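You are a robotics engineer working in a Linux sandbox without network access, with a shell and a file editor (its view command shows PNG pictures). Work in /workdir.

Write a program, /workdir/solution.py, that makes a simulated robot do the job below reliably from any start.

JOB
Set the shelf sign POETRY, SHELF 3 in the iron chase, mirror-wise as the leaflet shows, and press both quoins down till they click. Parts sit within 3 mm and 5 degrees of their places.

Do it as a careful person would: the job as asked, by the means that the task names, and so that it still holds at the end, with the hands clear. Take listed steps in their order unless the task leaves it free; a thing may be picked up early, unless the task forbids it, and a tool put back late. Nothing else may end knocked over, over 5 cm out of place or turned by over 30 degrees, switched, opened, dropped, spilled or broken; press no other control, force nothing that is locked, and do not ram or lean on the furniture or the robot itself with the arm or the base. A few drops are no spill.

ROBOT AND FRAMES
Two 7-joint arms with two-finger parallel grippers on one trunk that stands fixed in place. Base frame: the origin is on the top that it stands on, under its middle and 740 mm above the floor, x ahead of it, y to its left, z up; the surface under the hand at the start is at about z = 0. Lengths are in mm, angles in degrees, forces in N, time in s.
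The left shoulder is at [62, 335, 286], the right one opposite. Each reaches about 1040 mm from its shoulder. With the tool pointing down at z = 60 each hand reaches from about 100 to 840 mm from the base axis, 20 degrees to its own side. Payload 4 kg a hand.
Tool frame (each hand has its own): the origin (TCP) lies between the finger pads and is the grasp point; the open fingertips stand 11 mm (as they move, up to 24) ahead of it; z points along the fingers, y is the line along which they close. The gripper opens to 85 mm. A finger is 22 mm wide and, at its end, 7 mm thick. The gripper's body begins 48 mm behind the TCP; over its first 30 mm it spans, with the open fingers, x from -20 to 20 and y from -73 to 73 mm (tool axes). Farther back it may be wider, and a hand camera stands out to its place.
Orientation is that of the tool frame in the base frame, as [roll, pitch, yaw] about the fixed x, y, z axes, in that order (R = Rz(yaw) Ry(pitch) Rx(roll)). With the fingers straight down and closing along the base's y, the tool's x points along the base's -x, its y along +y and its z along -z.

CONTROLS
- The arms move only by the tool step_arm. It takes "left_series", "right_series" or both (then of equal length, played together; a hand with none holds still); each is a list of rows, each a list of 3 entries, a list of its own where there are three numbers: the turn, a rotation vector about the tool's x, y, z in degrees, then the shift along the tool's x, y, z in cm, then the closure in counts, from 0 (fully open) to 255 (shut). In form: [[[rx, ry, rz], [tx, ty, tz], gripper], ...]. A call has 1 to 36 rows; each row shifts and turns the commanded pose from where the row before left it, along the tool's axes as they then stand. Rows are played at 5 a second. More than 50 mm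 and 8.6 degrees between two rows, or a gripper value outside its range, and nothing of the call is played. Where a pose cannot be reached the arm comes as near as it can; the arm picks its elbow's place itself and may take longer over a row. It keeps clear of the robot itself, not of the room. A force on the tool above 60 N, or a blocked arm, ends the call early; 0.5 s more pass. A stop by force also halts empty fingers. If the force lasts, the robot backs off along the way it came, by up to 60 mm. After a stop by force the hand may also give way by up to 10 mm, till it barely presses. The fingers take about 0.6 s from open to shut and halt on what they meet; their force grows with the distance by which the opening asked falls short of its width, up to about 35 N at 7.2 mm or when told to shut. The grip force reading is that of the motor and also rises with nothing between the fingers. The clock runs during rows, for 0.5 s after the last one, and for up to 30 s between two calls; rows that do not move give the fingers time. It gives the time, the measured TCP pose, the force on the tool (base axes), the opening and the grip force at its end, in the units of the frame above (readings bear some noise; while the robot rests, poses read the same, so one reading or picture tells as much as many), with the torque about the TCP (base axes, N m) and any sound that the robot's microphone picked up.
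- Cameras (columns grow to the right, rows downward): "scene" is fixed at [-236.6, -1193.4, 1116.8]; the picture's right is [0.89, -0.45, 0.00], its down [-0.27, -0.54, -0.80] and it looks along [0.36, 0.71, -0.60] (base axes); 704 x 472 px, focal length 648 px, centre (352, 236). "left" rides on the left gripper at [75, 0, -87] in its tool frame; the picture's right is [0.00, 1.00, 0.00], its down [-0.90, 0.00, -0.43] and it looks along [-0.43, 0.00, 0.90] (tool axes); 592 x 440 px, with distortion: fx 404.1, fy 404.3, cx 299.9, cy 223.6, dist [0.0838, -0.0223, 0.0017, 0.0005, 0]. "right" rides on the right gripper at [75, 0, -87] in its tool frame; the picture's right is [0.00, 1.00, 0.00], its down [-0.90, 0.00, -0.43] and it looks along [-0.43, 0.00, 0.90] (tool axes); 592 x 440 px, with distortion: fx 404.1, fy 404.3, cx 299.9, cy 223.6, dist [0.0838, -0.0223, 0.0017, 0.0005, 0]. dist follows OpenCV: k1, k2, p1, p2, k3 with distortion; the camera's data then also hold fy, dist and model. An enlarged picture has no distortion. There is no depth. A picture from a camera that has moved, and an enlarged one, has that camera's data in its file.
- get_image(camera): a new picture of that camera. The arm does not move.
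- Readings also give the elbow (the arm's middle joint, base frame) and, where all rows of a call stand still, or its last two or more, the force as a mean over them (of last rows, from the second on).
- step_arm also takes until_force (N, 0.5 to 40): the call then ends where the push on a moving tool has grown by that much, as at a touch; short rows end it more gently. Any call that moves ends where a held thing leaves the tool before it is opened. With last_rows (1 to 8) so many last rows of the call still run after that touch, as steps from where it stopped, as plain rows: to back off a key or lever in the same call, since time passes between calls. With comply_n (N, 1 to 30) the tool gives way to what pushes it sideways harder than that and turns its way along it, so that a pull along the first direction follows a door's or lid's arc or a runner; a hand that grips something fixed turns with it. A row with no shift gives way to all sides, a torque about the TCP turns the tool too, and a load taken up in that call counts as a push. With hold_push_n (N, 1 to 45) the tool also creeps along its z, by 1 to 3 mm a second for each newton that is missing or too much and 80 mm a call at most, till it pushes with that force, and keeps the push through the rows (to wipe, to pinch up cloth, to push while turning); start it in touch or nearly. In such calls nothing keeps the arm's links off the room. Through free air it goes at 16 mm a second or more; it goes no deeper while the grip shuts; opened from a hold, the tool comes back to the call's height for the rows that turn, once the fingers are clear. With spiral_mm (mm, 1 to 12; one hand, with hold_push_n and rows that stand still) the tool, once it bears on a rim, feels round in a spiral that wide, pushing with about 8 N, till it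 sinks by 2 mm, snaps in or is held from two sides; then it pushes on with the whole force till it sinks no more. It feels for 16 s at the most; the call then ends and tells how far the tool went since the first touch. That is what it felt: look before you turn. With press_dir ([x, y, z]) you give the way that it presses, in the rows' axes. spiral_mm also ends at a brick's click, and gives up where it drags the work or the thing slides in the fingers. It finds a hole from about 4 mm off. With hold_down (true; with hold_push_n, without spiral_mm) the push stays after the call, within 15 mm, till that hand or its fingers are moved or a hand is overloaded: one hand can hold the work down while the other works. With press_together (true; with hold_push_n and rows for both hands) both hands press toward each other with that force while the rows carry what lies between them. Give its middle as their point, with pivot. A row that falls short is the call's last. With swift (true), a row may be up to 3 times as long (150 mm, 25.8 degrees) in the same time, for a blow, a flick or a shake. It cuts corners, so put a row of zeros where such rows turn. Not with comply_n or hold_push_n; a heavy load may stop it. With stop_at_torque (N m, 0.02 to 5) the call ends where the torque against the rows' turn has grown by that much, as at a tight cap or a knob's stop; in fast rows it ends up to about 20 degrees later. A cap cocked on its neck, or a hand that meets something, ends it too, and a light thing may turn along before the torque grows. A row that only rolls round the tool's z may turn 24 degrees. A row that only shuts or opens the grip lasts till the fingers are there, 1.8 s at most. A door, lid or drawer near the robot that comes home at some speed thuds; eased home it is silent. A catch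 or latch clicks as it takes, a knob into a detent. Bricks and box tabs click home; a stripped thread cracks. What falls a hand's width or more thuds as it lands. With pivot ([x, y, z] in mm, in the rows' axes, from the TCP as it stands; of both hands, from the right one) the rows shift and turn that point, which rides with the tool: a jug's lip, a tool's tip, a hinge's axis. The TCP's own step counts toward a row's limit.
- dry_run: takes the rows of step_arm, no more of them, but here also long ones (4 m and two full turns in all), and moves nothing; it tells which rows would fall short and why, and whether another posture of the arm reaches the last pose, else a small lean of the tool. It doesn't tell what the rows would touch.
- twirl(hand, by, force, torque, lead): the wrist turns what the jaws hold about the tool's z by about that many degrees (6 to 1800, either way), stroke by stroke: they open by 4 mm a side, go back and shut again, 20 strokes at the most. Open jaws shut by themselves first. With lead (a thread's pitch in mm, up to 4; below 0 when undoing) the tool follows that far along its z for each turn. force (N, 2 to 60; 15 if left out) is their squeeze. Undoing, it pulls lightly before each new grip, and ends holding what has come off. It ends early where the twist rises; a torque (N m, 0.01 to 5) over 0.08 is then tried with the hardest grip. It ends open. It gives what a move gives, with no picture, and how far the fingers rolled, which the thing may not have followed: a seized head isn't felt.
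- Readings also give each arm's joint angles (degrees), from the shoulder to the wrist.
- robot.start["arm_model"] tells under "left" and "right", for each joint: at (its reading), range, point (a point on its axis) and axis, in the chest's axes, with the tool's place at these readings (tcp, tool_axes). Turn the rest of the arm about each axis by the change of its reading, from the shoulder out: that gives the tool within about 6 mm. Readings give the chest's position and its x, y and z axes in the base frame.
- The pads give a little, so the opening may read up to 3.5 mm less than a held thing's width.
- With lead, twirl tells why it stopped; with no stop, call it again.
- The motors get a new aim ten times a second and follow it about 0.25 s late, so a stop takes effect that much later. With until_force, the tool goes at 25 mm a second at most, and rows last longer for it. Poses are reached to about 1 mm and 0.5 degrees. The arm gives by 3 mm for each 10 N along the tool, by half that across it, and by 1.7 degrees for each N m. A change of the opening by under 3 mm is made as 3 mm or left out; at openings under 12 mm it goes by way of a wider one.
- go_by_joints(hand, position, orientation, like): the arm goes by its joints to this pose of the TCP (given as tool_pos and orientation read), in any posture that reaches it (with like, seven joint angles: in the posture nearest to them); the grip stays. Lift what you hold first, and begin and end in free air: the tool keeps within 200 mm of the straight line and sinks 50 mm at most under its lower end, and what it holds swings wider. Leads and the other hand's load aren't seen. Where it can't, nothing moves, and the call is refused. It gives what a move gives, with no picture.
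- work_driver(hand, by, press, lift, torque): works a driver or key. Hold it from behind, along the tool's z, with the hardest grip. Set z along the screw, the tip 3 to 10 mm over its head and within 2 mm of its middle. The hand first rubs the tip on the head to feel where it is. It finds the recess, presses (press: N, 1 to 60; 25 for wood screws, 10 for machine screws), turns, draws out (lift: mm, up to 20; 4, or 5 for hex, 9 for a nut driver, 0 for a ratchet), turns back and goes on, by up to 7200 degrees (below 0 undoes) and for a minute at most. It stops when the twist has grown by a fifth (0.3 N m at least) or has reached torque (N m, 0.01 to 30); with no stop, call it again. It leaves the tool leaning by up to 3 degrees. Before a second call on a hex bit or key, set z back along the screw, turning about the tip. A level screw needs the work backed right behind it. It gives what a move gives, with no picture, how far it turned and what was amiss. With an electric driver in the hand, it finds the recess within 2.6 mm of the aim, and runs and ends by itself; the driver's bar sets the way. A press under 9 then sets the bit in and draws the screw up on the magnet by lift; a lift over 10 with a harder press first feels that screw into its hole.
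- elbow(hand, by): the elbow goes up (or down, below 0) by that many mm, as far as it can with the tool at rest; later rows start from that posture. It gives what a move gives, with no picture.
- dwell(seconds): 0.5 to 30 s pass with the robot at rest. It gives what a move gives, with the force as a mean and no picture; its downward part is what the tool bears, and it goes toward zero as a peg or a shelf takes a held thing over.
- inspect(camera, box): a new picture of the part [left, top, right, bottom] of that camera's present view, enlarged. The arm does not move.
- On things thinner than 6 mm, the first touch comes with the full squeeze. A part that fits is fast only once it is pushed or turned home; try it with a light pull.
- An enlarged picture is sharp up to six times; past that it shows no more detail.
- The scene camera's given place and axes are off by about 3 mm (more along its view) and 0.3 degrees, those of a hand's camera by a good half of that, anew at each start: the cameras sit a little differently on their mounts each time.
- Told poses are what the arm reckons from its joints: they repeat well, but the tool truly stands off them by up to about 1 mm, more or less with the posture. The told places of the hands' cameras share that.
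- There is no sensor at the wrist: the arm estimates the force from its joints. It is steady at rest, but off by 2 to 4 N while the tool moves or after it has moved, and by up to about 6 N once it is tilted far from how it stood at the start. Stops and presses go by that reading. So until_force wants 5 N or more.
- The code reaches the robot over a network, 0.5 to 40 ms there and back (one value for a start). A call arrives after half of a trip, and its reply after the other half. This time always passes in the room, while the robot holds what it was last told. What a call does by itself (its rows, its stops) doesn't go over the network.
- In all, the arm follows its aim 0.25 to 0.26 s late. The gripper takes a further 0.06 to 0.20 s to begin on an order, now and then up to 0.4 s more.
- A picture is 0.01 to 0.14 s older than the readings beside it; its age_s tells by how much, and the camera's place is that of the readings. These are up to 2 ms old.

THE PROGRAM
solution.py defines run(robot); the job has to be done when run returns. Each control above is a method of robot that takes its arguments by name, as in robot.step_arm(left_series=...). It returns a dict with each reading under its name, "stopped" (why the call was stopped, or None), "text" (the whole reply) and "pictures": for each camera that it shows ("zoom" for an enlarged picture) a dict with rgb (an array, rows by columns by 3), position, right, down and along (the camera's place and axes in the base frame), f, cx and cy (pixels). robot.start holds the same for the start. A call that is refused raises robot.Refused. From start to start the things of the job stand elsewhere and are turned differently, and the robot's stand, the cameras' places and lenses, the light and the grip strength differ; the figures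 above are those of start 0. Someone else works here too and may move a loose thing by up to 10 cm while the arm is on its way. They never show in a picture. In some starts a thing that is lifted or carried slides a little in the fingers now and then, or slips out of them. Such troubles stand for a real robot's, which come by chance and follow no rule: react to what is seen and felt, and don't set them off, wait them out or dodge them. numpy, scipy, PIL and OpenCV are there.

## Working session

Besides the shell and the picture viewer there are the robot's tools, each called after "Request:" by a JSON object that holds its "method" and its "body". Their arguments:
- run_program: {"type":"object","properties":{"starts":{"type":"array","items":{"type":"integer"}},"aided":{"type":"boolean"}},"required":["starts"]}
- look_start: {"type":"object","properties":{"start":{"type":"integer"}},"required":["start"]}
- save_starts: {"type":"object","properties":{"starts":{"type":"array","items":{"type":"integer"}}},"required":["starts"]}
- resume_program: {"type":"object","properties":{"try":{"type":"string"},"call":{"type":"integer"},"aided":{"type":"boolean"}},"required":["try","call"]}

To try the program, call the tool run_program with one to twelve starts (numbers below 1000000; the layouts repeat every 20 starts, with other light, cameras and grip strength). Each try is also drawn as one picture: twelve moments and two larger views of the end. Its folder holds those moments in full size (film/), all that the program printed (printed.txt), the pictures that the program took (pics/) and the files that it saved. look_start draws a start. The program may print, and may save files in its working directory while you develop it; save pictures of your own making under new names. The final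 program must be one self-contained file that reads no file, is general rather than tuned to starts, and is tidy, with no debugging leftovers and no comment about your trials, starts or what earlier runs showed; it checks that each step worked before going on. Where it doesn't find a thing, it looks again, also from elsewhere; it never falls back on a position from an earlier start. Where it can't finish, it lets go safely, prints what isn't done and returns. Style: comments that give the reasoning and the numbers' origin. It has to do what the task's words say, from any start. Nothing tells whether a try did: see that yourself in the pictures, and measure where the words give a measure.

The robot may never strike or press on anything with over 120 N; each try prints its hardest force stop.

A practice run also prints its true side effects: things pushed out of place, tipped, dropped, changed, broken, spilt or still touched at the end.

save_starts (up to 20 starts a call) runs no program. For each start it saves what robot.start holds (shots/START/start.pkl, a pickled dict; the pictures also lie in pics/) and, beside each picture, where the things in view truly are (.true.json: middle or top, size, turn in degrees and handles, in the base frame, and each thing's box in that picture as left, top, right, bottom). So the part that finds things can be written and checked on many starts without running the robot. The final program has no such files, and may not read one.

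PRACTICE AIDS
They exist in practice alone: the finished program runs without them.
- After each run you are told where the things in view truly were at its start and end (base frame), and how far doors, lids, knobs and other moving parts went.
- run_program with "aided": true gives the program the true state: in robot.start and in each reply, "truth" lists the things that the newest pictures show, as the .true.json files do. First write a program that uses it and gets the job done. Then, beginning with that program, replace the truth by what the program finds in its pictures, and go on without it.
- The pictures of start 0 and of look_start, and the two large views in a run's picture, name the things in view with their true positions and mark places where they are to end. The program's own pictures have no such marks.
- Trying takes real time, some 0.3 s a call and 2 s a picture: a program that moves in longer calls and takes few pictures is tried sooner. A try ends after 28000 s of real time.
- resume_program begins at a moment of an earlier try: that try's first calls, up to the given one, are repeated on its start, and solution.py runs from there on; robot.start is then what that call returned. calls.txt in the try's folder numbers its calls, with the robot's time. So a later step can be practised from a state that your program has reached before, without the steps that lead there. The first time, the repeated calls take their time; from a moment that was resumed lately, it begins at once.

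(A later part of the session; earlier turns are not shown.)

View /workdir/view/a.png

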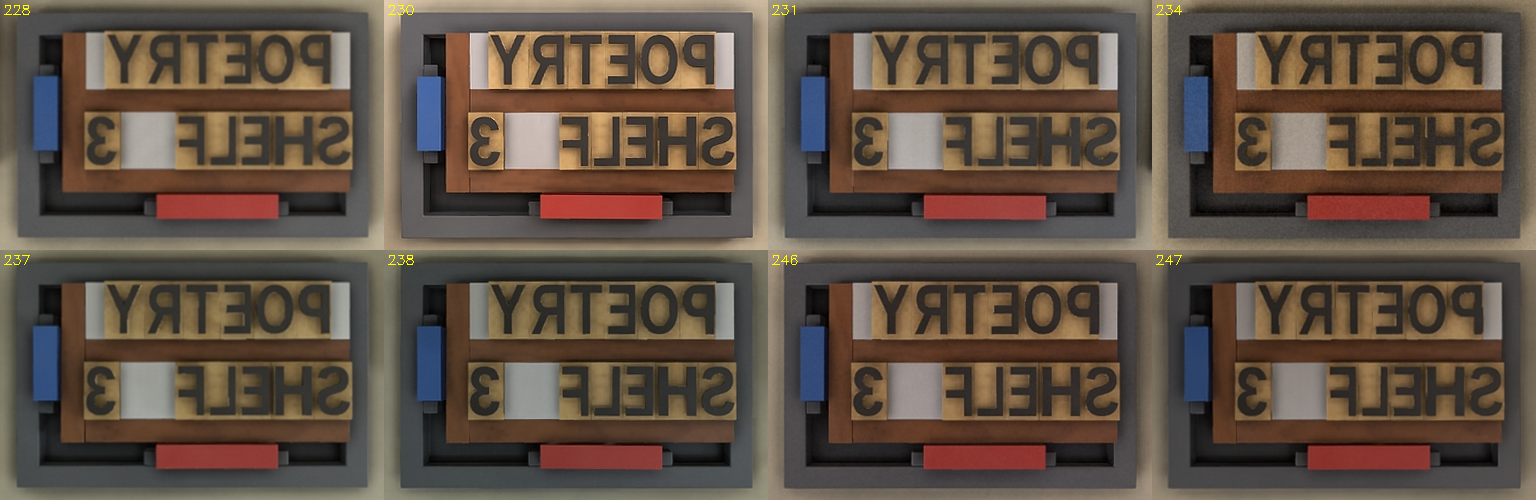

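```bash
cd /workdir && ls src dev && wc -l src/* && cat src/80_job.py
```

```text
dev:
__pycache__
base0.py
build.py
byc.py
collect.py
colstat.py
exp_drag.py
exp_drop.py
exp_open.py
exp_post.py
exp_short.py
exp_slip.py
exp_tip.py
fin.sh
final_a.py
final_b.py
fing.py
glyphs.pkl
glyphs.py
lib.py
m1.py
m2.py
meas.py
meas2.py
meas3.py
mont.py
mosaic.py
par.sh
pdrop.txt
rect.py
resume.txt
scenes
sum.sh
t1.py
t2.py
t3.py
t4.py
t5.py
t6.py
t_203.py
t_col.py
t_fake.py
t_fake2.py
t_hold.py
t_hunt.py
t_mem.py
t_plan.py
t_r.py
t_rehunt.py
t_rehunt2.py
t_room.py
t_s.py
t_survey.py
t_wall.py
t_wall2.py
tail.py
verify.py
vv.py

src:
10_head.py
20_geometry.py
30_view.py
40_things.py
50_seeing.py
55_hunt.py
60_hand.py
70_plan.py
80_job.py
    24 src/10_head.py
    89 src/20_geometry.py
   162 src/30_view.py
   170 src/40_things.py
   386 src/50_seeing.py
   204 src/55_hunt.py
   274 src/60_hand.py
   333 src/70_plan.py
   529 src/80_job.py
  2171 total


# ---------------------------------------------------------------------------
# The job
# ---------------------------------------------------------------------------

ALOFT = 310.        # the leaflet's top is at 265, and going by joints may sink 50 mm
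OVERVIEW = 330.     # a camera this high shows 150 mm all round: farther than things get moved
TOUCH = 9.          # a touch, well above the 2 to 4 N by which the force reading is off
OVERSHOOT = 3.      # the arm gives 1.7 N a mm, so this pushes with 5 N; the chase slides at 13
# With so many parts set, all are checked: before each line is shut in by its reglet, before
# the quoins go in, and before they are pressed.
CHECKPOINTS = (8, 16, 18, 20)
# Where the left hand stands for a look over the table, and the right one opposite.
# From 410 mm up, these views overlap by half and cover all that the hands can reach.
SURVEY = [(360, y, 410) for y in (90, 225, 360, 490)]
CLOSER_SURVEYS = [[(x, y, 300) for y in (20, 170, 320, 470)] for x in (430, 300)]


class Job:
    def __init__(self, robot):
        self.hands = [Hand(robot, name) for name in ('left', 'right')]
        self.scene = Scene()
        self.planner = Planner(self.scene, self.hands, self.make_way)
        self.held = None        # the move whose part is between the fingers
        self.missing = None     # a part that has fallen, as it was last known
        self.in_doubt = True    # whether the chase needs a fresh look
        self.amiss = []         # the set parts that the last such look did not find
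        self.locked = []        # the slots of the quoins that have clicked

    # -- getting about

    def travel(self, hand, goal, boxes):
        way = hand.route(hand.aim, goal, self.scene.obstacles(), boxes, hand.twist)
        if way is None:
            raise Mishap(f'no clear way for the {hand.name} hand')
        hand.go(way)

    @staticmethod
    def lookout(hand, x, y, z):
        """A pose on the hand's own side whose camera looks straight down."""
        return pointing((x, hand.side * y, z), -90 * hand.side, 22)

    def go_aloft(self, hand, goal):
        """Rise above the leaflet, then swing to the goal."""
        radius, azimuth, z, twist, _ = hand.polar(hand.aim, hand.twist)
        # The other arm's pedestal may be in the way; straight ahead there is more room.
        for share in (1, .7, .3) if z < ALOFT - 30 else ():
            with contextlib.suppress(Mishap):
                self.travel(hand, hand.from_polar(np.clip(radius, 330, 400), azimuth * share, ALOFT,
                                                  np.clip(twist, -130, 130), 0),
                            hand_boxes(hand.read('opening')))
                break
        if hand.pose[2, 3] < ALOFT / 2:
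            raise Mishap(f'the {hand.name} hand finds no way up')
        hand.swing_to(goal)

    def park(self, hand):
        if not hand.parked:
            self.go_aloft(hand, self.lookout(hand, *SURVEY[-1]))
            hand.parked = True

    def make_way(self, hand):
        for other in self.hands:
            if other is not hand:
                self.park(other)

    def rise(self, hand):
        """Go straight up till the fingertips are above all that lies about."""
        tips = carry(hand.aim, tip_ahead(hand.read('opening')) * Z)
        if tips[2] < HOVER + 10:
            hand.go([shifted(hand.aim, (HOVER + 12 - tips[2]) * Z)])

    # -- looking

    def survey(self, stations):
        """Look over the table from these (x, y, z) and their mirror images."""
        charts = []
        for hand in self.hands:
            self.make_way(hand)
            hand.set_opening(WIDE_OPEN)
            for station in stations:
                self.go_aloft(hand, self.lookout(hand, *station))
                if hand.table is None:
                    hand.calibrate()
                view = hand.view()
                charts.append(Chart(view, hand.table, view.eye, .8 * view.eye[2], 1.25))
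        self.scene.find_fixtures(charts)
        self.scene.update(charts)

    def look_down_on(self, box, height, near=None, bearing=None):
        """Bring a camera over the box, by choice with the hand and yaw of the move near.

        With a bearing, it looks from that side, 30 degrees off the vertical.
        Return the hand, or None if neither gets there.
        """
        if bearing is None:
            asides = [0 * X] + [spin(Z, turn) @ X * .4 for turn in range(0, 360, 60)]
        else:
            asides = [spin(Z, bearing + turn) @ X * .6 for turn in (0, -25, 25)]
        middle, options = box[0][:3, 3], []
        points = np.vstack([middle, corners(box)])
        for aside, hand in itertools.product(asides, self.hands):
            eye = middle * (X + Y) + (aside + Z) * height
            if behind(self.scene.tall_boxes(), eye, middle[None], 20).any():
                continue
            for turn, tilt in itertools.product(range(-180, 180, 30), (25, 16, 8, -5, 45)):
                yaw = turn + yaw_and_tilt(near.pick if near else hand.aim)[0]
                pose = pointing(eye, yaw, tilt) @ frame(-CAMERA)
                shown = in_sight(carry(np.linalg.inv(pose), points))
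                # All in sight comes first, then the asked direction, then the least way to go.
                if shown[0]:
                    options.append((20 * (~shown).sum() + 12 * (aside is not asides[0])
                                    + 12 * bool(near and near.hand is not hand)
                                    + abs(turn) / 20 + abs(tilt - 22) / 5, hand, pose))
        found = self.planner.reach_any(options)
        if found is None:
            return None
        hand, _, way = found
        hand.set_opening(WIDE_OPEN, now=False)
        hand.go(way)
        return hand

    def examine(self, part, near=None):
        """Look at a part from close by, and recognise it afresh. Failing that, look round it."""
        scene = self.scene
        known = [other for other in scene.loose if other is not part]
        if part.has_fallen or part.kind.is_letter and not part.is_upright:
            scene.loose, self.missing = known, part
            return
        # From 175 mm a pixel is 0.4 mm; from 1.7 lengths up, all of a reglet is in sight.
        for height in (max(175, 1.7 * part.kind.size.max()), OVERVIEW):
            hand = self.look_down_on(part.box, height, near)
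            scene.loose = [other for other in scene.loose if other is not part]
            if hand is None:
                continue
            scene.update([Chart(hand.view(), hand.table, part.place, .8 * height, height / 250)])
            found = [new for new in scene.loose
                     if new not in known and np.linalg.norm((new.place - part.place)[:2]) < 35]
            for new in found:
                new.examined = True
                if new.kind.is_quoin:
                    new.pose = tell_bevel(hand.view(zoom_on=new.box), new)
            if any(new.kind is not LUMP for new in found):
                break

    def hunt(self, kind, place):
        """A part that has fallen near the place, sought from high up and then from four sides."""
        scene, known = self.scene, list(self.scene.loose)
        hand = self.look_down_on((frame(place), np.array([140, 140, 0])), OVERVIEW)
        if hand is None:
            return None
        views = [(hand.view(), hand.table)]
        # Letters that the surveys missed must not be taken for it. But whatever else
        # is new in this view may be the fallen part, misjudged.
        scene.update([Chart(*views[0], place, 240, 1.25)])
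        scene.loose = [part for part in scene.loose if part in known or not (
            part.kind in (kind, LUMP) or part.kind.material == kind.material != 'wood')]
        near = Hunt(scene, kind, views, place).sighting(place)
        # From 205 mm up, the fingers clear a part that lies on top of the letters.
        length, facing = kind.size.max(), yaw_and_tilt(hand.aim)[0]
        for bearing in facing + np.arange(0, 360, 90):
            hand = self.look_down_on((frame(near), np.array([length, length, 20])),
                                     max(205, 1.7 * length), bearing=bearing)
            if hand:
                views.append((hand.view(), hand.table))
        return Hunt(scene, kind, views, near).find(scene, near)

    def track_down(self):
        """Find the part that has fallen. Where that fails, a survey will follow."""
        scene, kind, place = self.scene, self.missing.kind, self.missing.place * (X + Y)
        part = self.hunt(kind, place)
        if part is None and CHASE.covers(scene.chase, place, 80):
            part = self.hunt(kind, scene.chase[:3, 3])
        self.missing = None
        if part:
            in_chase = Part(kind, np.linalg.inv(scene.chase) @ part.pose)
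            if SLOTS[len(scene.forme)].takes(in_chase):
                scene.forme.append(in_chase)
            else:
                scene.loose.append(part)

    def find(self, kind):
        """The loose parts of this kind, looking ever farther for one if need be."""
        scene = self.scene

        def candidates():
            return [part for part in scene.loose if part.kind is kind]

        for stations in (SURVEY, *CLOSER_SURVEYS, None):
            # What wasn't recognised, or was seen more often than it exists, may be it.
            for part in scene.suspects(kind):
                if not candidates() and part in scene.loose:
                    self.examine(part)
            # What a close look can't tell either may be it, knocked over.
            for lump in [part for part in scene.loose if part.kind is LUMP and part.examined]:
                if not candidates() and lump in scene.loose and stations is not SURVEY:
                    scene.loose.remove(lump)
                    part = self.hunt(kind, lump.place)
                    scene.loose.append(part or lump)
            if candidates():
                return sorted(candidates(), key=lambda part: not part.examined)
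            if stations:
                scene.loose = [part for part in scene.loose if part.examined]
                self.survey(stations)
        raise Stuck(f'the {kind.name} is nowhere to be seen')

    def check_chase(self, view, hiding=()):
        if not self.scene.refit_chase(view, hiding):
            raise Mishap('the chase is not where it was')

    def check_seat(self, view, part, slot):
        """A slanting glance may be 2 mm out, so whatever it doesn't like gets a straight look."""
        self.check_chase(view)
        self.in_doubt |= not self.scene.measure(view, part, 3) or slot.is_short(part)

    def review(self):
        """Look straight into the chase. A last part that isn't at its place counts as fallen."""
        scene = self.scene
        # While the chase is empty, this is also the best look at which way its lugs lie.
        turns = (0,) if scene.forme else (0, 180)
        for stations in (None, SURVEY, *CLOSER_SURVEYS):
            if stations:
                self.survey(stations)
            if scene.chase is not None:
                # From 280 mm up the chase just fits into the picture.
                hand = self.look_down_on((scene.chase, np.append(CHASE.size, 0)), 280)
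                if hand and scene.refit_chase(view := hand.view(), turns=turns):
                    break
        else:
            raise Stuck('the chase is nowhere to be seen')
        self.in_doubt = False
        # A gleam on the iron may pass for a lump. A lost part would be sought and seen anew.
        scene.loose = [part for part in scene.loose
                       if part.kind is not LUMP or not CHASE.covers(scene.chase, part.place)]
        self.amiss = [part for part in scene.forme if not scene.measure(view, part, 6)]
        if self.amiss and self.amiss[-1] is scene.forme[-1] and not self.locked:
            part = scene.forme.pop()
            self.missing = Part(part.kind, scene.chase @ part.pose)

    # -- handling

    def pick_up(self, move):
        """Look once more from right above, as the part may have been moved; grip it and lift."""
        hand, part = move.hand, move.part
        hand.set_opening(move.opening, now=False)
        hand.go(move.way_there)
        others = [(middle, size - 3) for middle, size in self.scene.obstacles(but=part)]
        pose, score = fit([hand.view()], part.kind.outline, part.pose, on_table(4, 5), others)
        part.examined = False       # whatever goes wrong from here on, look again
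        if score < .5 or np.linalg.norm(pose[:3, 3] - part.place) > 3 + part.has_fallen:
            raise Mishap(f'the {part.kind.name} is not where it was')
        move.pick = pose @ np.linalg.inv(part.pose) @ move.pick
        # Moves that feel for a touch are slow, so they begin only a letter's height up.
        hand.go([shifted(move.pick, 25 * Z)])
        hand.go([move.pick], until_force=TOUCH)
        missed_by = (move.pick - hand.pose)[:3, 3] @ move.pick[:3, :3]
        move.hold = shifted(move.hold, missed_by * (X + Z))
        hand.set_opening(0)
        if not part.is_flat:
            # One that lay aslant may turn either way in the pads, or stay as it is.
            thinnest = part.kind.size.min() - RELIEF
            move.width = np.clip(hand.read('opening'), thinnest, move.opening - 5)
        if not hand.grips(move.width):
            hand.set_opening(move.opening)
            raise Mishap(f'the fingers did not close on the {part.kind.name}')
        self.scene.loose.remove(part)
        self.held = move
        hand.go([shifted(hand.aim, HOVER * Z)])

    @staticmethod
    def check_hold(move, view):
        """A part may have slid down in the fingers. The camera tells that to within 1.5 mm."""
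        tool = move.hand.pose
        pose, _ = fit([view], move.part.kind.outline, tool @ move.hold, [(False, Z, 5)])
        if pose[2, 3] < (tool @ move.hold)[2, 3] - 1.5:
            move.hold = np.linalg.inv(tool) @ pose

    def let_go(self, move):
        hand = move.hand
        hand.move([hand.pose])      # take the push off first, or the fingers would flick the part
        hand.set_opening(release_opening(move.width))
        self.held = None

    def put_on_table(self, move):
        hand, kind = move.hand, move.part.kind
        hand.go([shifted(move.put, 20 * Z)])
        hand.move([move.put], until_force=TOUCH)
        pose = hand.pose @ move.hold
        self.let_go(move)
        part = Part(kind, laid_flat(kind, pose, self.scene.floor_under(pose[:3, 3])))
        # A reglet on end shows little from above; the look before the next grip checks it.
        part.examined = part.top > HOVER + 30
        self.scene.loose.append(part)
        hand.go([shifted(hand.aim, HOVER * Z)])

    def put_back(self):
        """After a mishap, set the held part down to grip it afresh, or note that it has fallen."""
        move = self.held
        hand = move.hand
        hand.set_opening(0)
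        if hand.read('opening') < 4:        # the thinnest part is 12 mm thick
            self.held, self.missing = None, Part(move.part.kind, hand.pose @ move.hold)
            return
        if move.slot:
            move.put, move.slot = shifted(move.pick, SET_DOWN * Z), None
        self.rise(hand)
        self.travel(hand, shifted(move.put, HOVER * Z), move.boxes)
        self.put_on_table(move)

    def put_in_chase(self, move):
        """Lower the part 3 mm or more short of its neighbours, and slide it against them."""
        hand, slot, scene = move.hand, move.slot, self.scene
        size, view = slot.kind.size, hand.view()
        self.check_hold(move, view)
        self.check_chase(view, [(hand.pose @ move.hold, size)])
        right, far = scene.chase[:3, :2].T
        seat = scene.chase @ slot.release
        put = min((seat @ frame(axes=axes) @ np.linalg.inv(move.hold) for axes in slot.kind.alike),
                  key=lambda pose: angle_between(pose, move.put))
        drop = max(SET_DOWN, move.put[2, 3] - put[2, 3])
        if slot.kind.is_quoin:
            # Its foot passes over the lugs till its side meets the reglet, then goes down.
            inward = right if slot.home[0, 3] < -80 else far
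            level = (RIM + 1.5 - CHASE.floor) * Z
            start = level - 3 * inward
            slides = [level + 1.5 * inward, level + .5 * inward, drop * Z]
        else:
            neighbours = moved(scene.chase, CHASE.boxes[1:]) + scene.forme_boxes()
            start = drop * Z + max(
                (-x * right - y * far for x in range(3, 10) for y in range(3, 8)),
                key=lambda by: clearance([(shifted(seat, by), size)], neighbours, 2.7)
                - np.linalg.norm(by) / 50)
            snug = drop * Z + (OVERSHOOT - 1) * far
            slides = [snug + start @ right * right, snug + OVERSHOOT * right]
        hand.heard_click = False
        hand.go([shifted(put, start * (X + Y) + 26 * Z)])
        if stopped := hand.move([shifted(put, start)], until_force=TOUCH):
            # A touch a little early is the floor: the part has slid. Walls are 11 mm higher.
            early = hand.pose[2, 3] - put[2, 3] - start[2]
            if early > 5 or not hand.grips(move.width):
                raise Mishap(f'the {slot.kind.name} stopped on its way down: {stopped}')
            put = shifted(put, (early + .5) * Z)
        hand.move([shifted(put, by) for by in slides], mm=3, until_force=TOUCH + 3)
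        if hand.pose[2, 3] - put[2, 3] > drop + 5:
            raise Mishap(f'the {slot.kind.name} did not go down')
        self.let_go(move)
        scene.forme.append(Part(slot.kind, slot.release))
        if slot.kind.is_quoin and hand.heard_click:
            self.locked.append(slot)
        self.in_doubt |= len(scene.forme) in CHECKPOINTS
        self.rise(hand)
        self.check_seat(hand.view(), scene.forme[-1], slot)

    def bring_on(self, parts):
        """Make the next move with one of these parts, or take the look that has to come first."""
        planner = self.planner
        slot = next(slot for slot in SLOTS[len(self.scene.forme):] if slot.kind is parts[0].kind)
        move = next(filter(None, (planner.plan(part, slot) for part in parts)), None)
        part = move.part if move else parts[0]
        failures = sum(np.linalg.norm(old.part.place - part.place) < 6 for old in planner.failed)
        if not part.examined:
            self.examine(part, move)
        elif move is None or failures > 1:
            planner.failed.clear()
            self.shove(part)
        else:
            planner.failed.append(move)
            self.pick_up(move)
            move.hand.go(move.way_on)
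            (self.put_in_chase if move.slot else self.put_on_table)(move)
            planner.failed.pop()

    # -- pushing with the shut fingers

    def shut_fingers_over(self, tip, yaw):
        """Bring some hand's shut fingertips over the point; return the hand and its pose there."""
        poses = [pointing(tip + (tip_ahead(0) + HOVER) * Z, yaw + turn) for turn in (0, 180)]
        found = self.planner.reach_any([(0, hand, pose) for hand in self.hands for pose in poses])
        if found is None:
            raise Mishap('no hand reaches there')
        hand, hover, way = found
        hand.set_opening(0, now=False)
        hand.go(way + [hover] * 3)
        return hand, shifted(hover, -HOVER * Z)

    def push(self, tip, yaw, stroke):
        """Lower the shut fingertips to the point, make the stroke and rise; return the hand."""
        hand, start = self.shut_fingers_over(tip, yaw)
        hand.go([shifted(start, 28 * Z)])
        hand.go([start], until_force=TOUCH)
        hand.move([shifted(start, stroke)], mm=4, until_force=TOUCH + 3)
        hand.go([shifted(hand.pose, -4 * stroke / np.linalg.norm(stroke))])
        self.rise(hand)
        return hand

    def shove(self, part):
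        """Push a part that can't be gripped into the open."""
        found = self.planner.best_shove(part)
        if found is None:
            raise Stuck(f'no hand can get at the {part.kind.name}')
        part.examined = False
        self.push(*found)
        part.pose = shifted(part.pose, found[2])

    def push_home(self, part, slot):
        """Push a set part toward the right wall or the far one with the edge of the shut fingers.

        They reach down as far as there is room, for pushed near its top a reglet would tip over.
        """
        scene, short = self.scene, slot.shortfall(part)
        part.pushes += 1
        axis = short.argmax()
        way, spot = scene.chase[:3, axis], part.place * (X + Y)
        spot[axis] = corners(part.box)[:, axis].min() - PUSH_BACK
        for z in (CHASE.floor + 2.5, RIM + 1.5):
            tip = carry(scene.chase, spot + z * Z)
            if self.planner.has_room(tip, heading(way)):
                hand = self.push(tip, heading(way), way * (4 + short[axis] + OVERSHOOT))
                part.pose = shifted(slot.home, (part.pose - slot.home)[:3, 3] * np.eye(3)[1 - axis])
                self.check_seat(hand.view(), part, slot)
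                return

    def press_quoin(self, part, slot):
        """Press on its middle, ever harder till it clicks: push fits take 5 to 45 N."""
        part.pushes += 1
        quoin = self.scene.chase @ slot.home
        hand, press = self.shut_fingers_over(carry(quoin, slot.kind.size[2] / 2 * Z),
                                             heading(quoin[:3, 0]))
        self.check_chase(hand.view())
        hand.heard_click = False
        hand.go([shifted(press, 20 * Z)])
        hand.move([shifted(press, -3 * Z)], until_force=6)
        for force in (20, 32, 45):
            if not hand.heard_click:
                hand.play([[*hand.STILL, hand.counts]] * 8, hold_push_n=force)
        if not hand.heard_click:
            # The force reading may be 4 N too high. 2.5 mm more add 8 N.
            hand.play([[[0, 0, 0], [0, 0, .25], hand.counts]])
        hand.lift_off()
        if not hand.heard_click:
            raise Mishap(f'the {slot.kind.name} did not click')
        self.locked.append(slot)

    # -- the whole

    def step(self):
        """Do the most pressing thing that is left to do."""
        scene = self.scene
        if self.held:
            self.put_back()
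            return
        for hand in self.hands:
            self.rise(hand)
            if hand.is_contorted:
                self.park(hand)
        fallen = [part for part in scene.loose if part.has_fallen]
        # What three pushes don't mend is left, so that the rest still gets done.
        pushable = [(part, slot) for part, slot in zip(scene.forme, SLOTS) if part.pushes < 3]
        short = [(part, slot) for part, slot in pushable
                 if not slot.kind.is_quoin and slot.is_short(part)]
        quoins = [(part, slot) for part, slot in pushable
                  if slot.kind.is_quoin and slot not in self.locked]
        if self.missing:
            self.track_down()
        elif fallen:
            self.bring_on(fallen[:1])
        elif self.in_doubt:
            self.review()
        elif short:
            self.push_home(*short[-1])
        elif len(scene.forme) < len(SLOTS):
            self.bring_on(self.find(SLOTS[len(scene.forme)].kind))
        elif quoins:
            self.press_quoin(*quoins[0])
        else:
            raise Stuck('a quoin will not click')

    def work(self):
        steps = collections.Counter()
        while len(self.locked) < 2:
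            # A part takes two to six steps, and a fall adds about as many.
            stage = len(self.scene.forme) + len(self.locked)
            steps[stage] += 1
            if steps[stage] > 40:
                raise Stuck('there is no headway')
            try:
                self.step()
            except Mishap as mishap:
                print(f'{mishap}; looking again')
                self.in_doubt = True

    def wind_up(self):
        """Set down what is still held, and take the hands clear."""
        if self.held:
            with contextlib.suppress(Mishap):
                self.put_back()
        if self.held:
            hand = self.held.hand
            hand.move([shifted(hand.aim, -hand.aim[2, 3] * Z)], until_force=TOUCH)
            self.let_go(self.held)
        for hand in self.hands:
            try:
                self.rise(hand)
                self.park(hand)
            except Mishap as mishap:
                print(f'The {hand.name} hand is not parked: {mishap}.')

    def report(self):
        """Print what is left undone."""
        for slot, part in itertools.zip_longest(SLOTS, self.scene.forme):
            if part is None:
                print(f'Not done: the {slot.kind.name} is not set.')
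            elif slot.kind.is_quoin and slot not in self.locked:
                print(f'Not done: the {slot.kind.name} has not clicked.')
            elif part in self.amiss or slot.is_short(part):
                print(f'Not done: the {slot.kind.name} seems to be off its place.')


def run(robot):
    job = Job(robot)
    try:
        job.work()
        job.review()
    except (Stuck, Mishap, robot.Refused) as reason:
        print(f'Stopping: {reason}.')
    finally:
        job.wind_up()
        job.report()
```

```bash
cd /workdir && cat src/50_seeing.py
```

```text
# ---------------------------------------------------------------------------
# Finding the things in a picture
# ---------------------------------------------------------------------------

def table_colour(view):
    """The commonest pair of colour ratios among the brighter pixels of a wide view."""
    pixels = view.colour.reshape(-1, 3)
    ratios = pixels[pixels[:, 2] > np.median(pixels[:, 2]) - .2, :2]
    counts, *bins = np.histogram2d(*ratios.T, bins=70, range=((-.25, .45), (-.15, .55)))
    peak = np.unravel_index(cv2.GaussianBlur(counts, (0, 0), 1.5).argmax(), counts.shape)
    near = (np.abs(ratios - [edges[k] for edges, k in zip(bins, peak)]) < .04).all(1)
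    return np.median(ratios[near], axis=0)


def square_grid(middle, reach, pitch, z):
    steps = np.arange(-reach, reach + pitch / 2, pitch)
    # Single precision is ample, and a survey holds eight grids of 440000 cells at once.
    x, y = np.meshgrid(np.float32(middle[0] + steps), np.float32(middle[1] + steps))
    return np.dstack([x, y, np.full_like(x, z)])


class Chart:
    """A picture laid flat at the parts' half height, its cells sorted by material."""

    HEIGHT = 10.

    def __init__(self, view, table, middle, reach, pitch):
        self.view, self.pitch = view, pitch
        self.points = square_grid(middle, reach, pitch, self.HEIGHT)
        self.valid = view.sees(self.points)
        self.inset = pitch * cv2.distanceTransform(np.pad(np.uint8(self.valid), 1),
                                                   cv2.DIST_L2, 3)[1:-1, 1:-1]
        colour = view.colour_at(self.points) - np.float32([*table, 0])
        # Lamps and shadows tint the table a little, so the table nearby is the better
        # white point. Where there is none, tray and iron give the brightness: they are
        # 0.75 and 0.55 darker than the table.
        warm, yellow, light = colour[self.valid].T if self.valid.any() else np.zeros((3, 1))
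        bare = (np.abs(warm) < .06) & (yellow > -.05) & (yellow < .1)
        if bare.mean() > .25:
            colour -= [np.median(channel[bare]) for channel in (warm, yellow, light)]
        else:
            colour[..., 2] -= np.median(light + np.select([warm > .22, yellow < -.06], [.75, .55]))
        warm, yellow, self.light = cv2.split(colour)
        # Against the table (red/green, green/blue): grey parts and iron are at about
        # (-.05, -.13), letter blocks (.13, .22), reglets and trays (.35, .22); the
        # limits lie halfway.
        self.taken = np.zeros_like(self.valid)
        red, blue = warm - yellow > .35, warm < -.25
        brown = (warm > .23) & ~red
        other = ~(red | blue | brown)
        grey = other & (yellow < -.06)
        wood = other & ~grey & (warm + yellow > .18)
        self.masks = {'red': red, 'blue': blue, 'brown': brown,
                      'grey': grey, 'wood': wood, 'table': other & ~grey & ~wood}

    def silhouette(self, vertices):
        """The cells that a small convex solid covers in the picture."""
        eye = self.view.eye
        flat = eye + (vertices - eye) * ((eye[2] - self.HEIGHT) / (eye[2] - vertices[:, 2:]))
        hull = cv2.convexHull(np.int32((flat - self.points[0, 0])[:, :2] / self.pitch * 16))
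        return cv2.fillConvexPoly(np.zeros(self.valid.shape, np.uint8), hull, 1, shift=4) > 0

    def tidied(self, mask, thinnest, widest_gap=0.):
        mask = np.uint8(mask)
        for operation, mm in ((cv2.MORPH_CLOSE, widest_gap), (cv2.MORPH_OPEN, thinnest)):
            size = int(mm / self.pitch) | 1
            mask = cv2.morphologyEx(mask, operation,
                                    cv2.getStructuringElement(cv2.MORPH_ELLIPSE, (size, size)))
        return mask > 0

    def blobs(self, mask, least, most, whole=True):
        """The connected patches of this many square mm; with whole, those fully in sight."""
        _, labels, stats, _ = cv2.connectedComponentsWithStats(np.uint8(mask & self.valid))
        cut = set(labels[self.inset < 3]) if whole else ()
        return [labels == k for k, area in enumerate(stats[:, 4] * self.pitch ** 2)
                if k and least < area < most and k not in cut]

    def frame_round(self, mask):
        """The least rectangle round the cells: its frame (x is the long side) and size."""
        middle, size, angle = cv2.minAreaRect(self.points[mask][:, :2].copy())
        return frame((*middle, 0), spin(Z, angle + 90 * (size[1] > size[0]))), sorted(size)[::-1]

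    def is_on_the_table(self, patch):
        """False for the table's own rim, and for look-alikes on the floor or other desks."""
        distance = self.pitch * cv2.distanceTransform(np.uint8(~patch), cv2.DIST_L2, 3)
        around = (distance > 5) & (distance < 16) & self.valid
        return self.masks['table'][around].sum() > .7 * (around & ~self.taken).sum()

    def covered(self, boxes, cells, margin):
        """Which of the cells these boxes cover in the picture."""
        eye = self.view.eye
        ground = eye + (self.points[cells] - eye) * eye[2] / (eye[2] - self.HEIGHT)
        return behind(boxes, eye, ground, margin)

    def set_aside(self, boxes, margin):
        """Leave out the cells of known things."""
        self.taken[self.valid] |= self.covered(boxes, self.valid, margin)
        for mask in self.masks.values():
            mask &= ~self.taken

    def shows(self, box):
        points = corners((box[0], box[1] + 8))
        inside = (points > self.points[0, 0]) & (points < self.points[-1, -1])
        return self.view.sees(points).all() and inside[:, :2].all()


def filled(mask):
    rims, _ = cv2.findContours(np.uint8(mask), cv2.RETR_EXTERNAL, cv2.CHAIN_APPROX_SIMPLE)
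    return cv2.drawContours(np.zeros(mask.shape, np.uint8), rims, -1, 1, cv2.FILLED) > 0


def find_open_boxes(charts, fixture, mask_of):
    """The poses of the chase or of the trays, from whichever chart shows them whole."""
    found = []
    for chart in charts:
        # The chase covers 30000 square mm and a tray 38000; walls seen aslant add to both.
        for blob in chart.blobs(mask_of(chart), 20000, 50000, whole=False):
            pose, size = chart.frame_round(blob)
            if np.abs(size - fixture.size).max() > 18 or any(
                    fixture.covers(known, pose[:3, 3]) for known in found):
                continue
            # Only the lugs tell one way round from the other. A true fit scores about 0.8.
            pose, score = max((fit([chart.view], fixture.outline, pose @ frame(axes=spin(Z, turn)),
                                   on_table(7, 3)) for turn in (0, 180)), key=lambda r: r[1])
            if score > .45:
                found.append(pose)
    return found


def find_leaflet(charts):
    """The sheet is the large white patch beyond the parts; its near edge is its foot.

    The robot's own white pedestals are nearer, and other desks lie farther to the sides.
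    """
    cells = [chart.points[blob] for chart in charts
             for blob in chart.blobs(chart.tidied(chart.masks['grey'] & (chart.light > -.4), 8),
                                     4000, np.inf, whole=False)
             if chart.points[blob][:, 0].min() > 400 and abs(chart.points[blob][:, 1].mean()) < 430]
    if not cells:
        return None
    cells = np.vstack(cells)
    foot = np.percentile(cells[:, 0], 1)
    ends = np.percentile(cells[cells[:, 0] < foot + 30, 1], (.5, 99.5))
    return fit([chart.view for chart in charts], LEAFLET.outline, frame((foot, ends.mean(), 0)),
               on_table(25, 6), rounds=5)[0]


def at_rest(kind, axes, place, floor):
    return frame((*place[:2], floor + np.abs(axes[2]) @ kind.size / 2), axes)


def laid_flat(kind, pose, floor):
    """The pose of a part that is let go at this one, and settles on its lowest face."""
    return at_rest(kind, squared(pose[:3, :3], Z), pose[:3, 3], floor)


def tell_bevel(view, quoin):
    """The quoin's pose, from an enlarged view: only the bevel tells its foot from its top."""
    poses = [fit([view], quoin.kind.outline, quoin.pose @ frame(axes=spin(X, turn)),
                 on_table(1.5, 2))[0] for turn in (0, 180)]
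    return max(poses, key=lambda pose: quoin.kind.outline.contour_score(view, pose))


def recognise_block(chart, blob, material, floor):
    """The kind and pose whose silhouette makes this blob, or None."""
    eye, flat = chart.view.eye, chart.points[blob].mean(0)
    box, (length, width) = chart.frame_round(blob)
    slender = length > 2.5 * width
    turns = heading(box[:3, 0]) + np.arange(0, 360, 90 if slender else 10)
    candidates = []
    for kind in (kind for kind in KINDS.values() if kind.material == material):
        for rest in kind.rests:
            z = at_rest(kind, rest, flat, floor)[2, 3]
            middle = eye + (flat - eye) * (eye[2] - z) / (eye[2] - flat[2])
            for turn in turns[:len(turns) // 2]:
                pose = frame(middle, spin(Z, turn) @ rest)
                covered = chart.silhouette(carry(pose, kind.vertices))
                candidates.append(((covered & blob).sum() / (covered | blob).sum(), kind, pose))
    candidates.sort(key=lambda c: -c[0])
    # Silhouettes are cheap but coarse: they only choose the few poses whose edges get fitted.
    results = []
    for overlap, kind, start in candidates[:8]:
        if overlap < max(.4, candidates[0][0] - .15):
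            break
        for turn in (0, 180) if kind.is_quoin else (0,):
            pose = frame(start[:3, 3], spin(Z, turn) @ start[:3, :3])
            pose, _ = fit([chart.view], kind.outline, pose, on_table(5, 4 if slender else 9))
            # In a near tie, a part more likely lies on its broad face than not.
            score = kind.outline.contour_score(chart.view, pose)
            results.append((score + .04 * abs(pose[2, 2]) * (not kind.is_quoin), kind, pose))
    score, kind, pose = max(results, key=lambda r: r[0], default=(0, None, None))
    return Part(kind, pose) if score > .45 else None


def read_letter(view, point, floor):
    """The upright letter whose face is near the line of sight to the point, or None."""
    # Cells of 0.6 mm make a stroke 7 wide; the point may be 13 mm (22 cells) off the middle.
    pitch, slack, top = .6, 22, floor + KINDS['O'].size[2]
    middle = view.eye + (point - view.eye) * (view.eye[2] - top) / (view.eye[2] - point[2])
    colour = view.colour_at(square_grid(middle, 60 * pitch, pitch, top))
    # In the red channel both the block and a tray are far lighter than the ink.
    patch = colour[..., 0] + colour[..., 2]
    ink = np.percentile(patch[35:-35, 35:-35], 3)
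    patch = np.clip(patch, ink, ink + .7).astype(np.float32)
    blur = max(.7, 1.3 * np.linalg.norm(middle - view.eye) / view.focal / pitch)
    turns = np.arange(0, 360, 6)
    turned = [cv2.warpAffine(patch, cv2.getRotationMatrix2D((60, 60), float(turn), 1), (121, 121))
              for turn in turns]
    matches = []
    for kind in (KINDS[name] for name in GLYPHS):
        half = np.int32(kind.size[:2] / 2 / pitch)
        template = np.ones(2 * half[::-1] + 1, np.float32)
        cv2.fillPoly(template, [np.int32((line / pitch + half) * 16) for line in kind.glyph], 0,
                     shift=4)
        template = cv2.GaussianBlur(template, (0, 0), blur)
        (left, low), (right, high) = 60 - half - slack, 61 + half + slack
        peaks = [cv2.minMaxLoc(cv2.matchTemplate(image[low:high, left:right], template,
                                                 cv2.TM_CCOEFF_NORMED))[1::2] for image in turned]
        # The best match in each half turn: S and H are nearly the same upside down.
        best = np.argmax([value for value, _ in peaks])
        opposite = (best + len(turns) // 2 + np.arange(-1, 2)) % len(turns)
        for k in (best, max(opposite, key=lambda k: peaks[k][0])):
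            axes = spin(Z, turns[k])
            place = middle + axes[:, :2] @ (np.subtract(peaks[k][1], slack) * pitch)
            matches.append((peaks[k][0], kind, at_rest(kind, axes, place, floor)))
    matches.sort(key=lambda m: -m[0])
    results = []
    for likeness, kind, pose in matches[:3]:
        if likeness > max(.62, matches[0][0] - .12):
            pose, _ = fit([view], kind.outline, pose, on_table(1.5, 5), rounds=3)
            # A true letter's contour scores 0.7 to 0.85, a block on its side 0.55 at most.
            contour = kind.outline.contour_score(view, pose)
            if contour > .6:
                results.append((likeness + 2 * contour, kind, pose))
    return Part(*max(results, key=lambda r: r[0])[1:]) if results else None


class Scene:
    """What is known to stand where."""

    def __init__(self):
        self.chase = self.leaflet = None
        self.trays, self.loose = [], []
        self.forme = []         # the parts that are set, with poses in the chase's frame

    def floor_under(self, point):
        for fixture, pose in [(CHASE, self.chase), *((TRAY, tray) for tray in self.trays)]:
            if pose is not None and fixture.covers(pose, point):
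                return fixture.floor
        return 0.

    def forme_boxes(self, but=None):
        return moved(self.chase, [part.box for part in self.forme if part is not but])

    def tall_boxes(self):
        return ROBOT_BOXES + ([] if self.leaflet is None else moved(self.leaflet, LEAFLET.boxes))

    def obstacles(self, but=None):
        boxes = self.tall_boxes() + [part.box for part in self.loose if part is not but]
        if self.leaflet is not None:
            boxes += moved(frame(self.leaflet[:3, 3]), ROOM_BOXES)
        for tray in self.trays:
            boxes += moved(tray, TRAY.boxes)
        if self.chase is not None:
            boxes += moved(self.chase, CHASE.boxes) + self.forme_boxes(but)
        return boxes

    def suspects(self, kind):
        """The parts seen only from afar that might really be of this kind."""
        kinds = [part.kind for part in self.loose + self.forme]
        return [part for part in self.loose if not part.examined and (
            part.kind is LUMP or part.kind.material == kind.material
            and kinds.count(part.kind) > max(1, [slot.kind for slot in SLOTS].count(part.kind)))]

    def find_fixtures(self, charts):
        """Find leaflet, chase and trays in wide views. One that none shows stays as it was."""
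        leaflet = find_leaflet(charts)
        self.leaflet = self.leaflet if leaflet is None else leaflet
        for chart in charts:
            chart.set_aside(self.tall_boxes(), 4)
        # What is set in the chase, or lies in a tray, leaves holes in its colour.
        for pose in find_open_boxes(charts, CHASE, lambda chart: chart.tidied(filled(
                chart.tidied(chart.masks['grey'] & (chart.light < -.25), 4)), 30)):
            # Once parts hide the lugs, the way round that is known is the better guess.
            is_reversed = self.forme and angle_between(pose, self.chase) > 90
            self.chase = pose @ frame(axes=spin(Z, 180 if is_reversed else 0))
        for pose in find_open_boxes(charts, TRAY, lambda chart: chart.tidied(filled(
                chart.masks['brown']), 30)):
            self.trays = [old for old in self.trays if not TRAY.covers(pose, old[:3, 3], 40)]
            self.trays.append(pose)

    def refit_chase(self, view, hiding=(), turns=(0,)):
        """The chase is loose and the arm's error changes with its posture: measure it anew."""
        hiding = [*hiding, *self.forme_boxes(), *(part.box for part in self.loose)]
        pose, score = max((fit([view], CHASE.outline, self.chase @ frame(axes=spin(Z, turn)),
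                               on_table(6, 2), hiding) for turn in turns), key=lambda r: r[1])
        # In place it scores about 0.8; slid along itself, two of its sides would still fit.
        if score > .62:
            self.chase = pose
        return score > .62

    def measure(self, view, part, reach):
        """Measure a set part anew; return False if it isn't near where it was."""
        pose = self.chase @ part.pose
        if view.sees(corners((pose, part.kind.size))[1::2]).mean() < .7:
            return True
        # Neighbours are shrunk, as they only touch the edges that they share with it.
        others = [(middle, size - 3) for middle, size in
                  moved(self.chase, CHASE.boxes[1:]) + self.forme_boxes(but=part)]
        # Only ink keeps a wide search from taking a neighbour's edges for the part's own.
        mm = reach if part.kind.is_letter else 3
        pose, score = fit([view], part.kind.outline, pose, on_table(mm, mm + 1), others)
        if score > .45:
            part.pose = np.linalg.inv(self.chase) @ pose
        return score > .45

    def patches(self, chart):
        """The material and the cells of whatever in the chart may be a loose part."""
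        chart.set_aside(self.tall_boxes(), 4)
        masks, in_chase = chart.masks, np.zeros_like(chart.valid)
        if self.chase is not None:
            chart.set_aside(self.forme_boxes(), 1.5)
            in_chase = CHASE.covers(self.chase, chart.points, 4)
        chart.taken |= in_chase
        blocks = dict(red=masks['red'], blue=masks['blue'], brown=masks['brown'].copy(),
                      grey=masks['grey'] & (chart.light > np.where(in_chase, -.25, -.7)))
        for tray in self.trays:
            chart.taken |= TRAY.covers(tray, chart.points, 4)
            blocks['brown'] &= ~TRAY.covers(tray, chart.points, 4)
        # The smallest face is a quad's end, 204 square mm; a long reglet shows up to 3500.
        for material, mask in blocks.items():
            for blob in chart.blobs(chart.tidied(mask, 7, 4), 170, 5000):
                yield material, blob
        # Letters may touch, so theirs are not blobs but the spots where wood is densest.
        # Ink is darker than a tray, or much darker than all that lies round it.
        dip = cv2.morphologyEx(chart.light, cv2.MORPH_BLACKHAT,
                               np.ones((int(30 / chart.pitch) | 1,) * 2))
        ink = (masks['grey'] | masks['table']) & ((chart.light < -.85) | (dip > .55)) & ~in_chase
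        wood = chart.tidied(masks['wood'] | ink, 8, 5) & chart.valid
        size = int(21 / chart.pitch)
        density = cv2.GaussianBlur(cv2.blur(np.float32(wood), (size, size)), (0, 0), size / 6)
        while density.max() > .5:
            cell = np.unravel_index(density.argmax(), density.shape)
            distance = np.linalg.norm(chart.points - chart.points[cell], axis=2)
            near = wood & (distance < 24)
            whole = chart.inset[near].min() > 3
            density[distance < (20 if whole else 35)] = 0
            if whole and masks['wood'][near].mean() > .15:
                yield 'wood', near

    def update(self, charts):
        """Drop the loose parts that are gone, and add those newly in sight."""
        def stays(part):
            views = [chart.view for chart in charts if chart.shows(part.box)]
            if not views:
                return True
            if part.kind is LUMP:
                return False
            return fit(views, part.kind.outline, part.pose, on_table(3, 4), rounds=3)[1] > .5

        def slant(sighting):
            chart, _, patch = sighting
            ray = chart.points[patch].mean(0) - chart.view.eye
            return np.hypot(*ray[:2]) / -ray[2]

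        self.loose = [part for part in self.loose if stays(part)]
        unknown = []
        # A part is taken from the view that looks most steeply down on it.
        sightings = [(chart, *patch) for chart in charts for patch in self.patches(chart)]
        for chart, material, patch in sorted(sightings, key=slant):
            middle = chart.points[patch].mean(0)
            floor = self.floor_under(middle)
            known = chart.covered([part.box for part in self.loose], patch, 4)
            if known.mean() > .6 or not (floor or chart.is_on_the_table(patch)):
                continue
            part = (read_letter(chart.view, middle, floor) if material == 'wood'
                    else recognise_block(chart, patch, material, floor))
            if part is None:
                unknown.append(Part(LUMP, at_rest(LUMP, np.eye(3), middle, floor)))
            elif clearance([part.box], [other.box for other in self.loose]) > -4:
                self.loose.append(part)
        for lump in unknown:
            if clearance([lump.box], [other.box for other in self.loose]) > -12:
                self.loose.append(lump)
```

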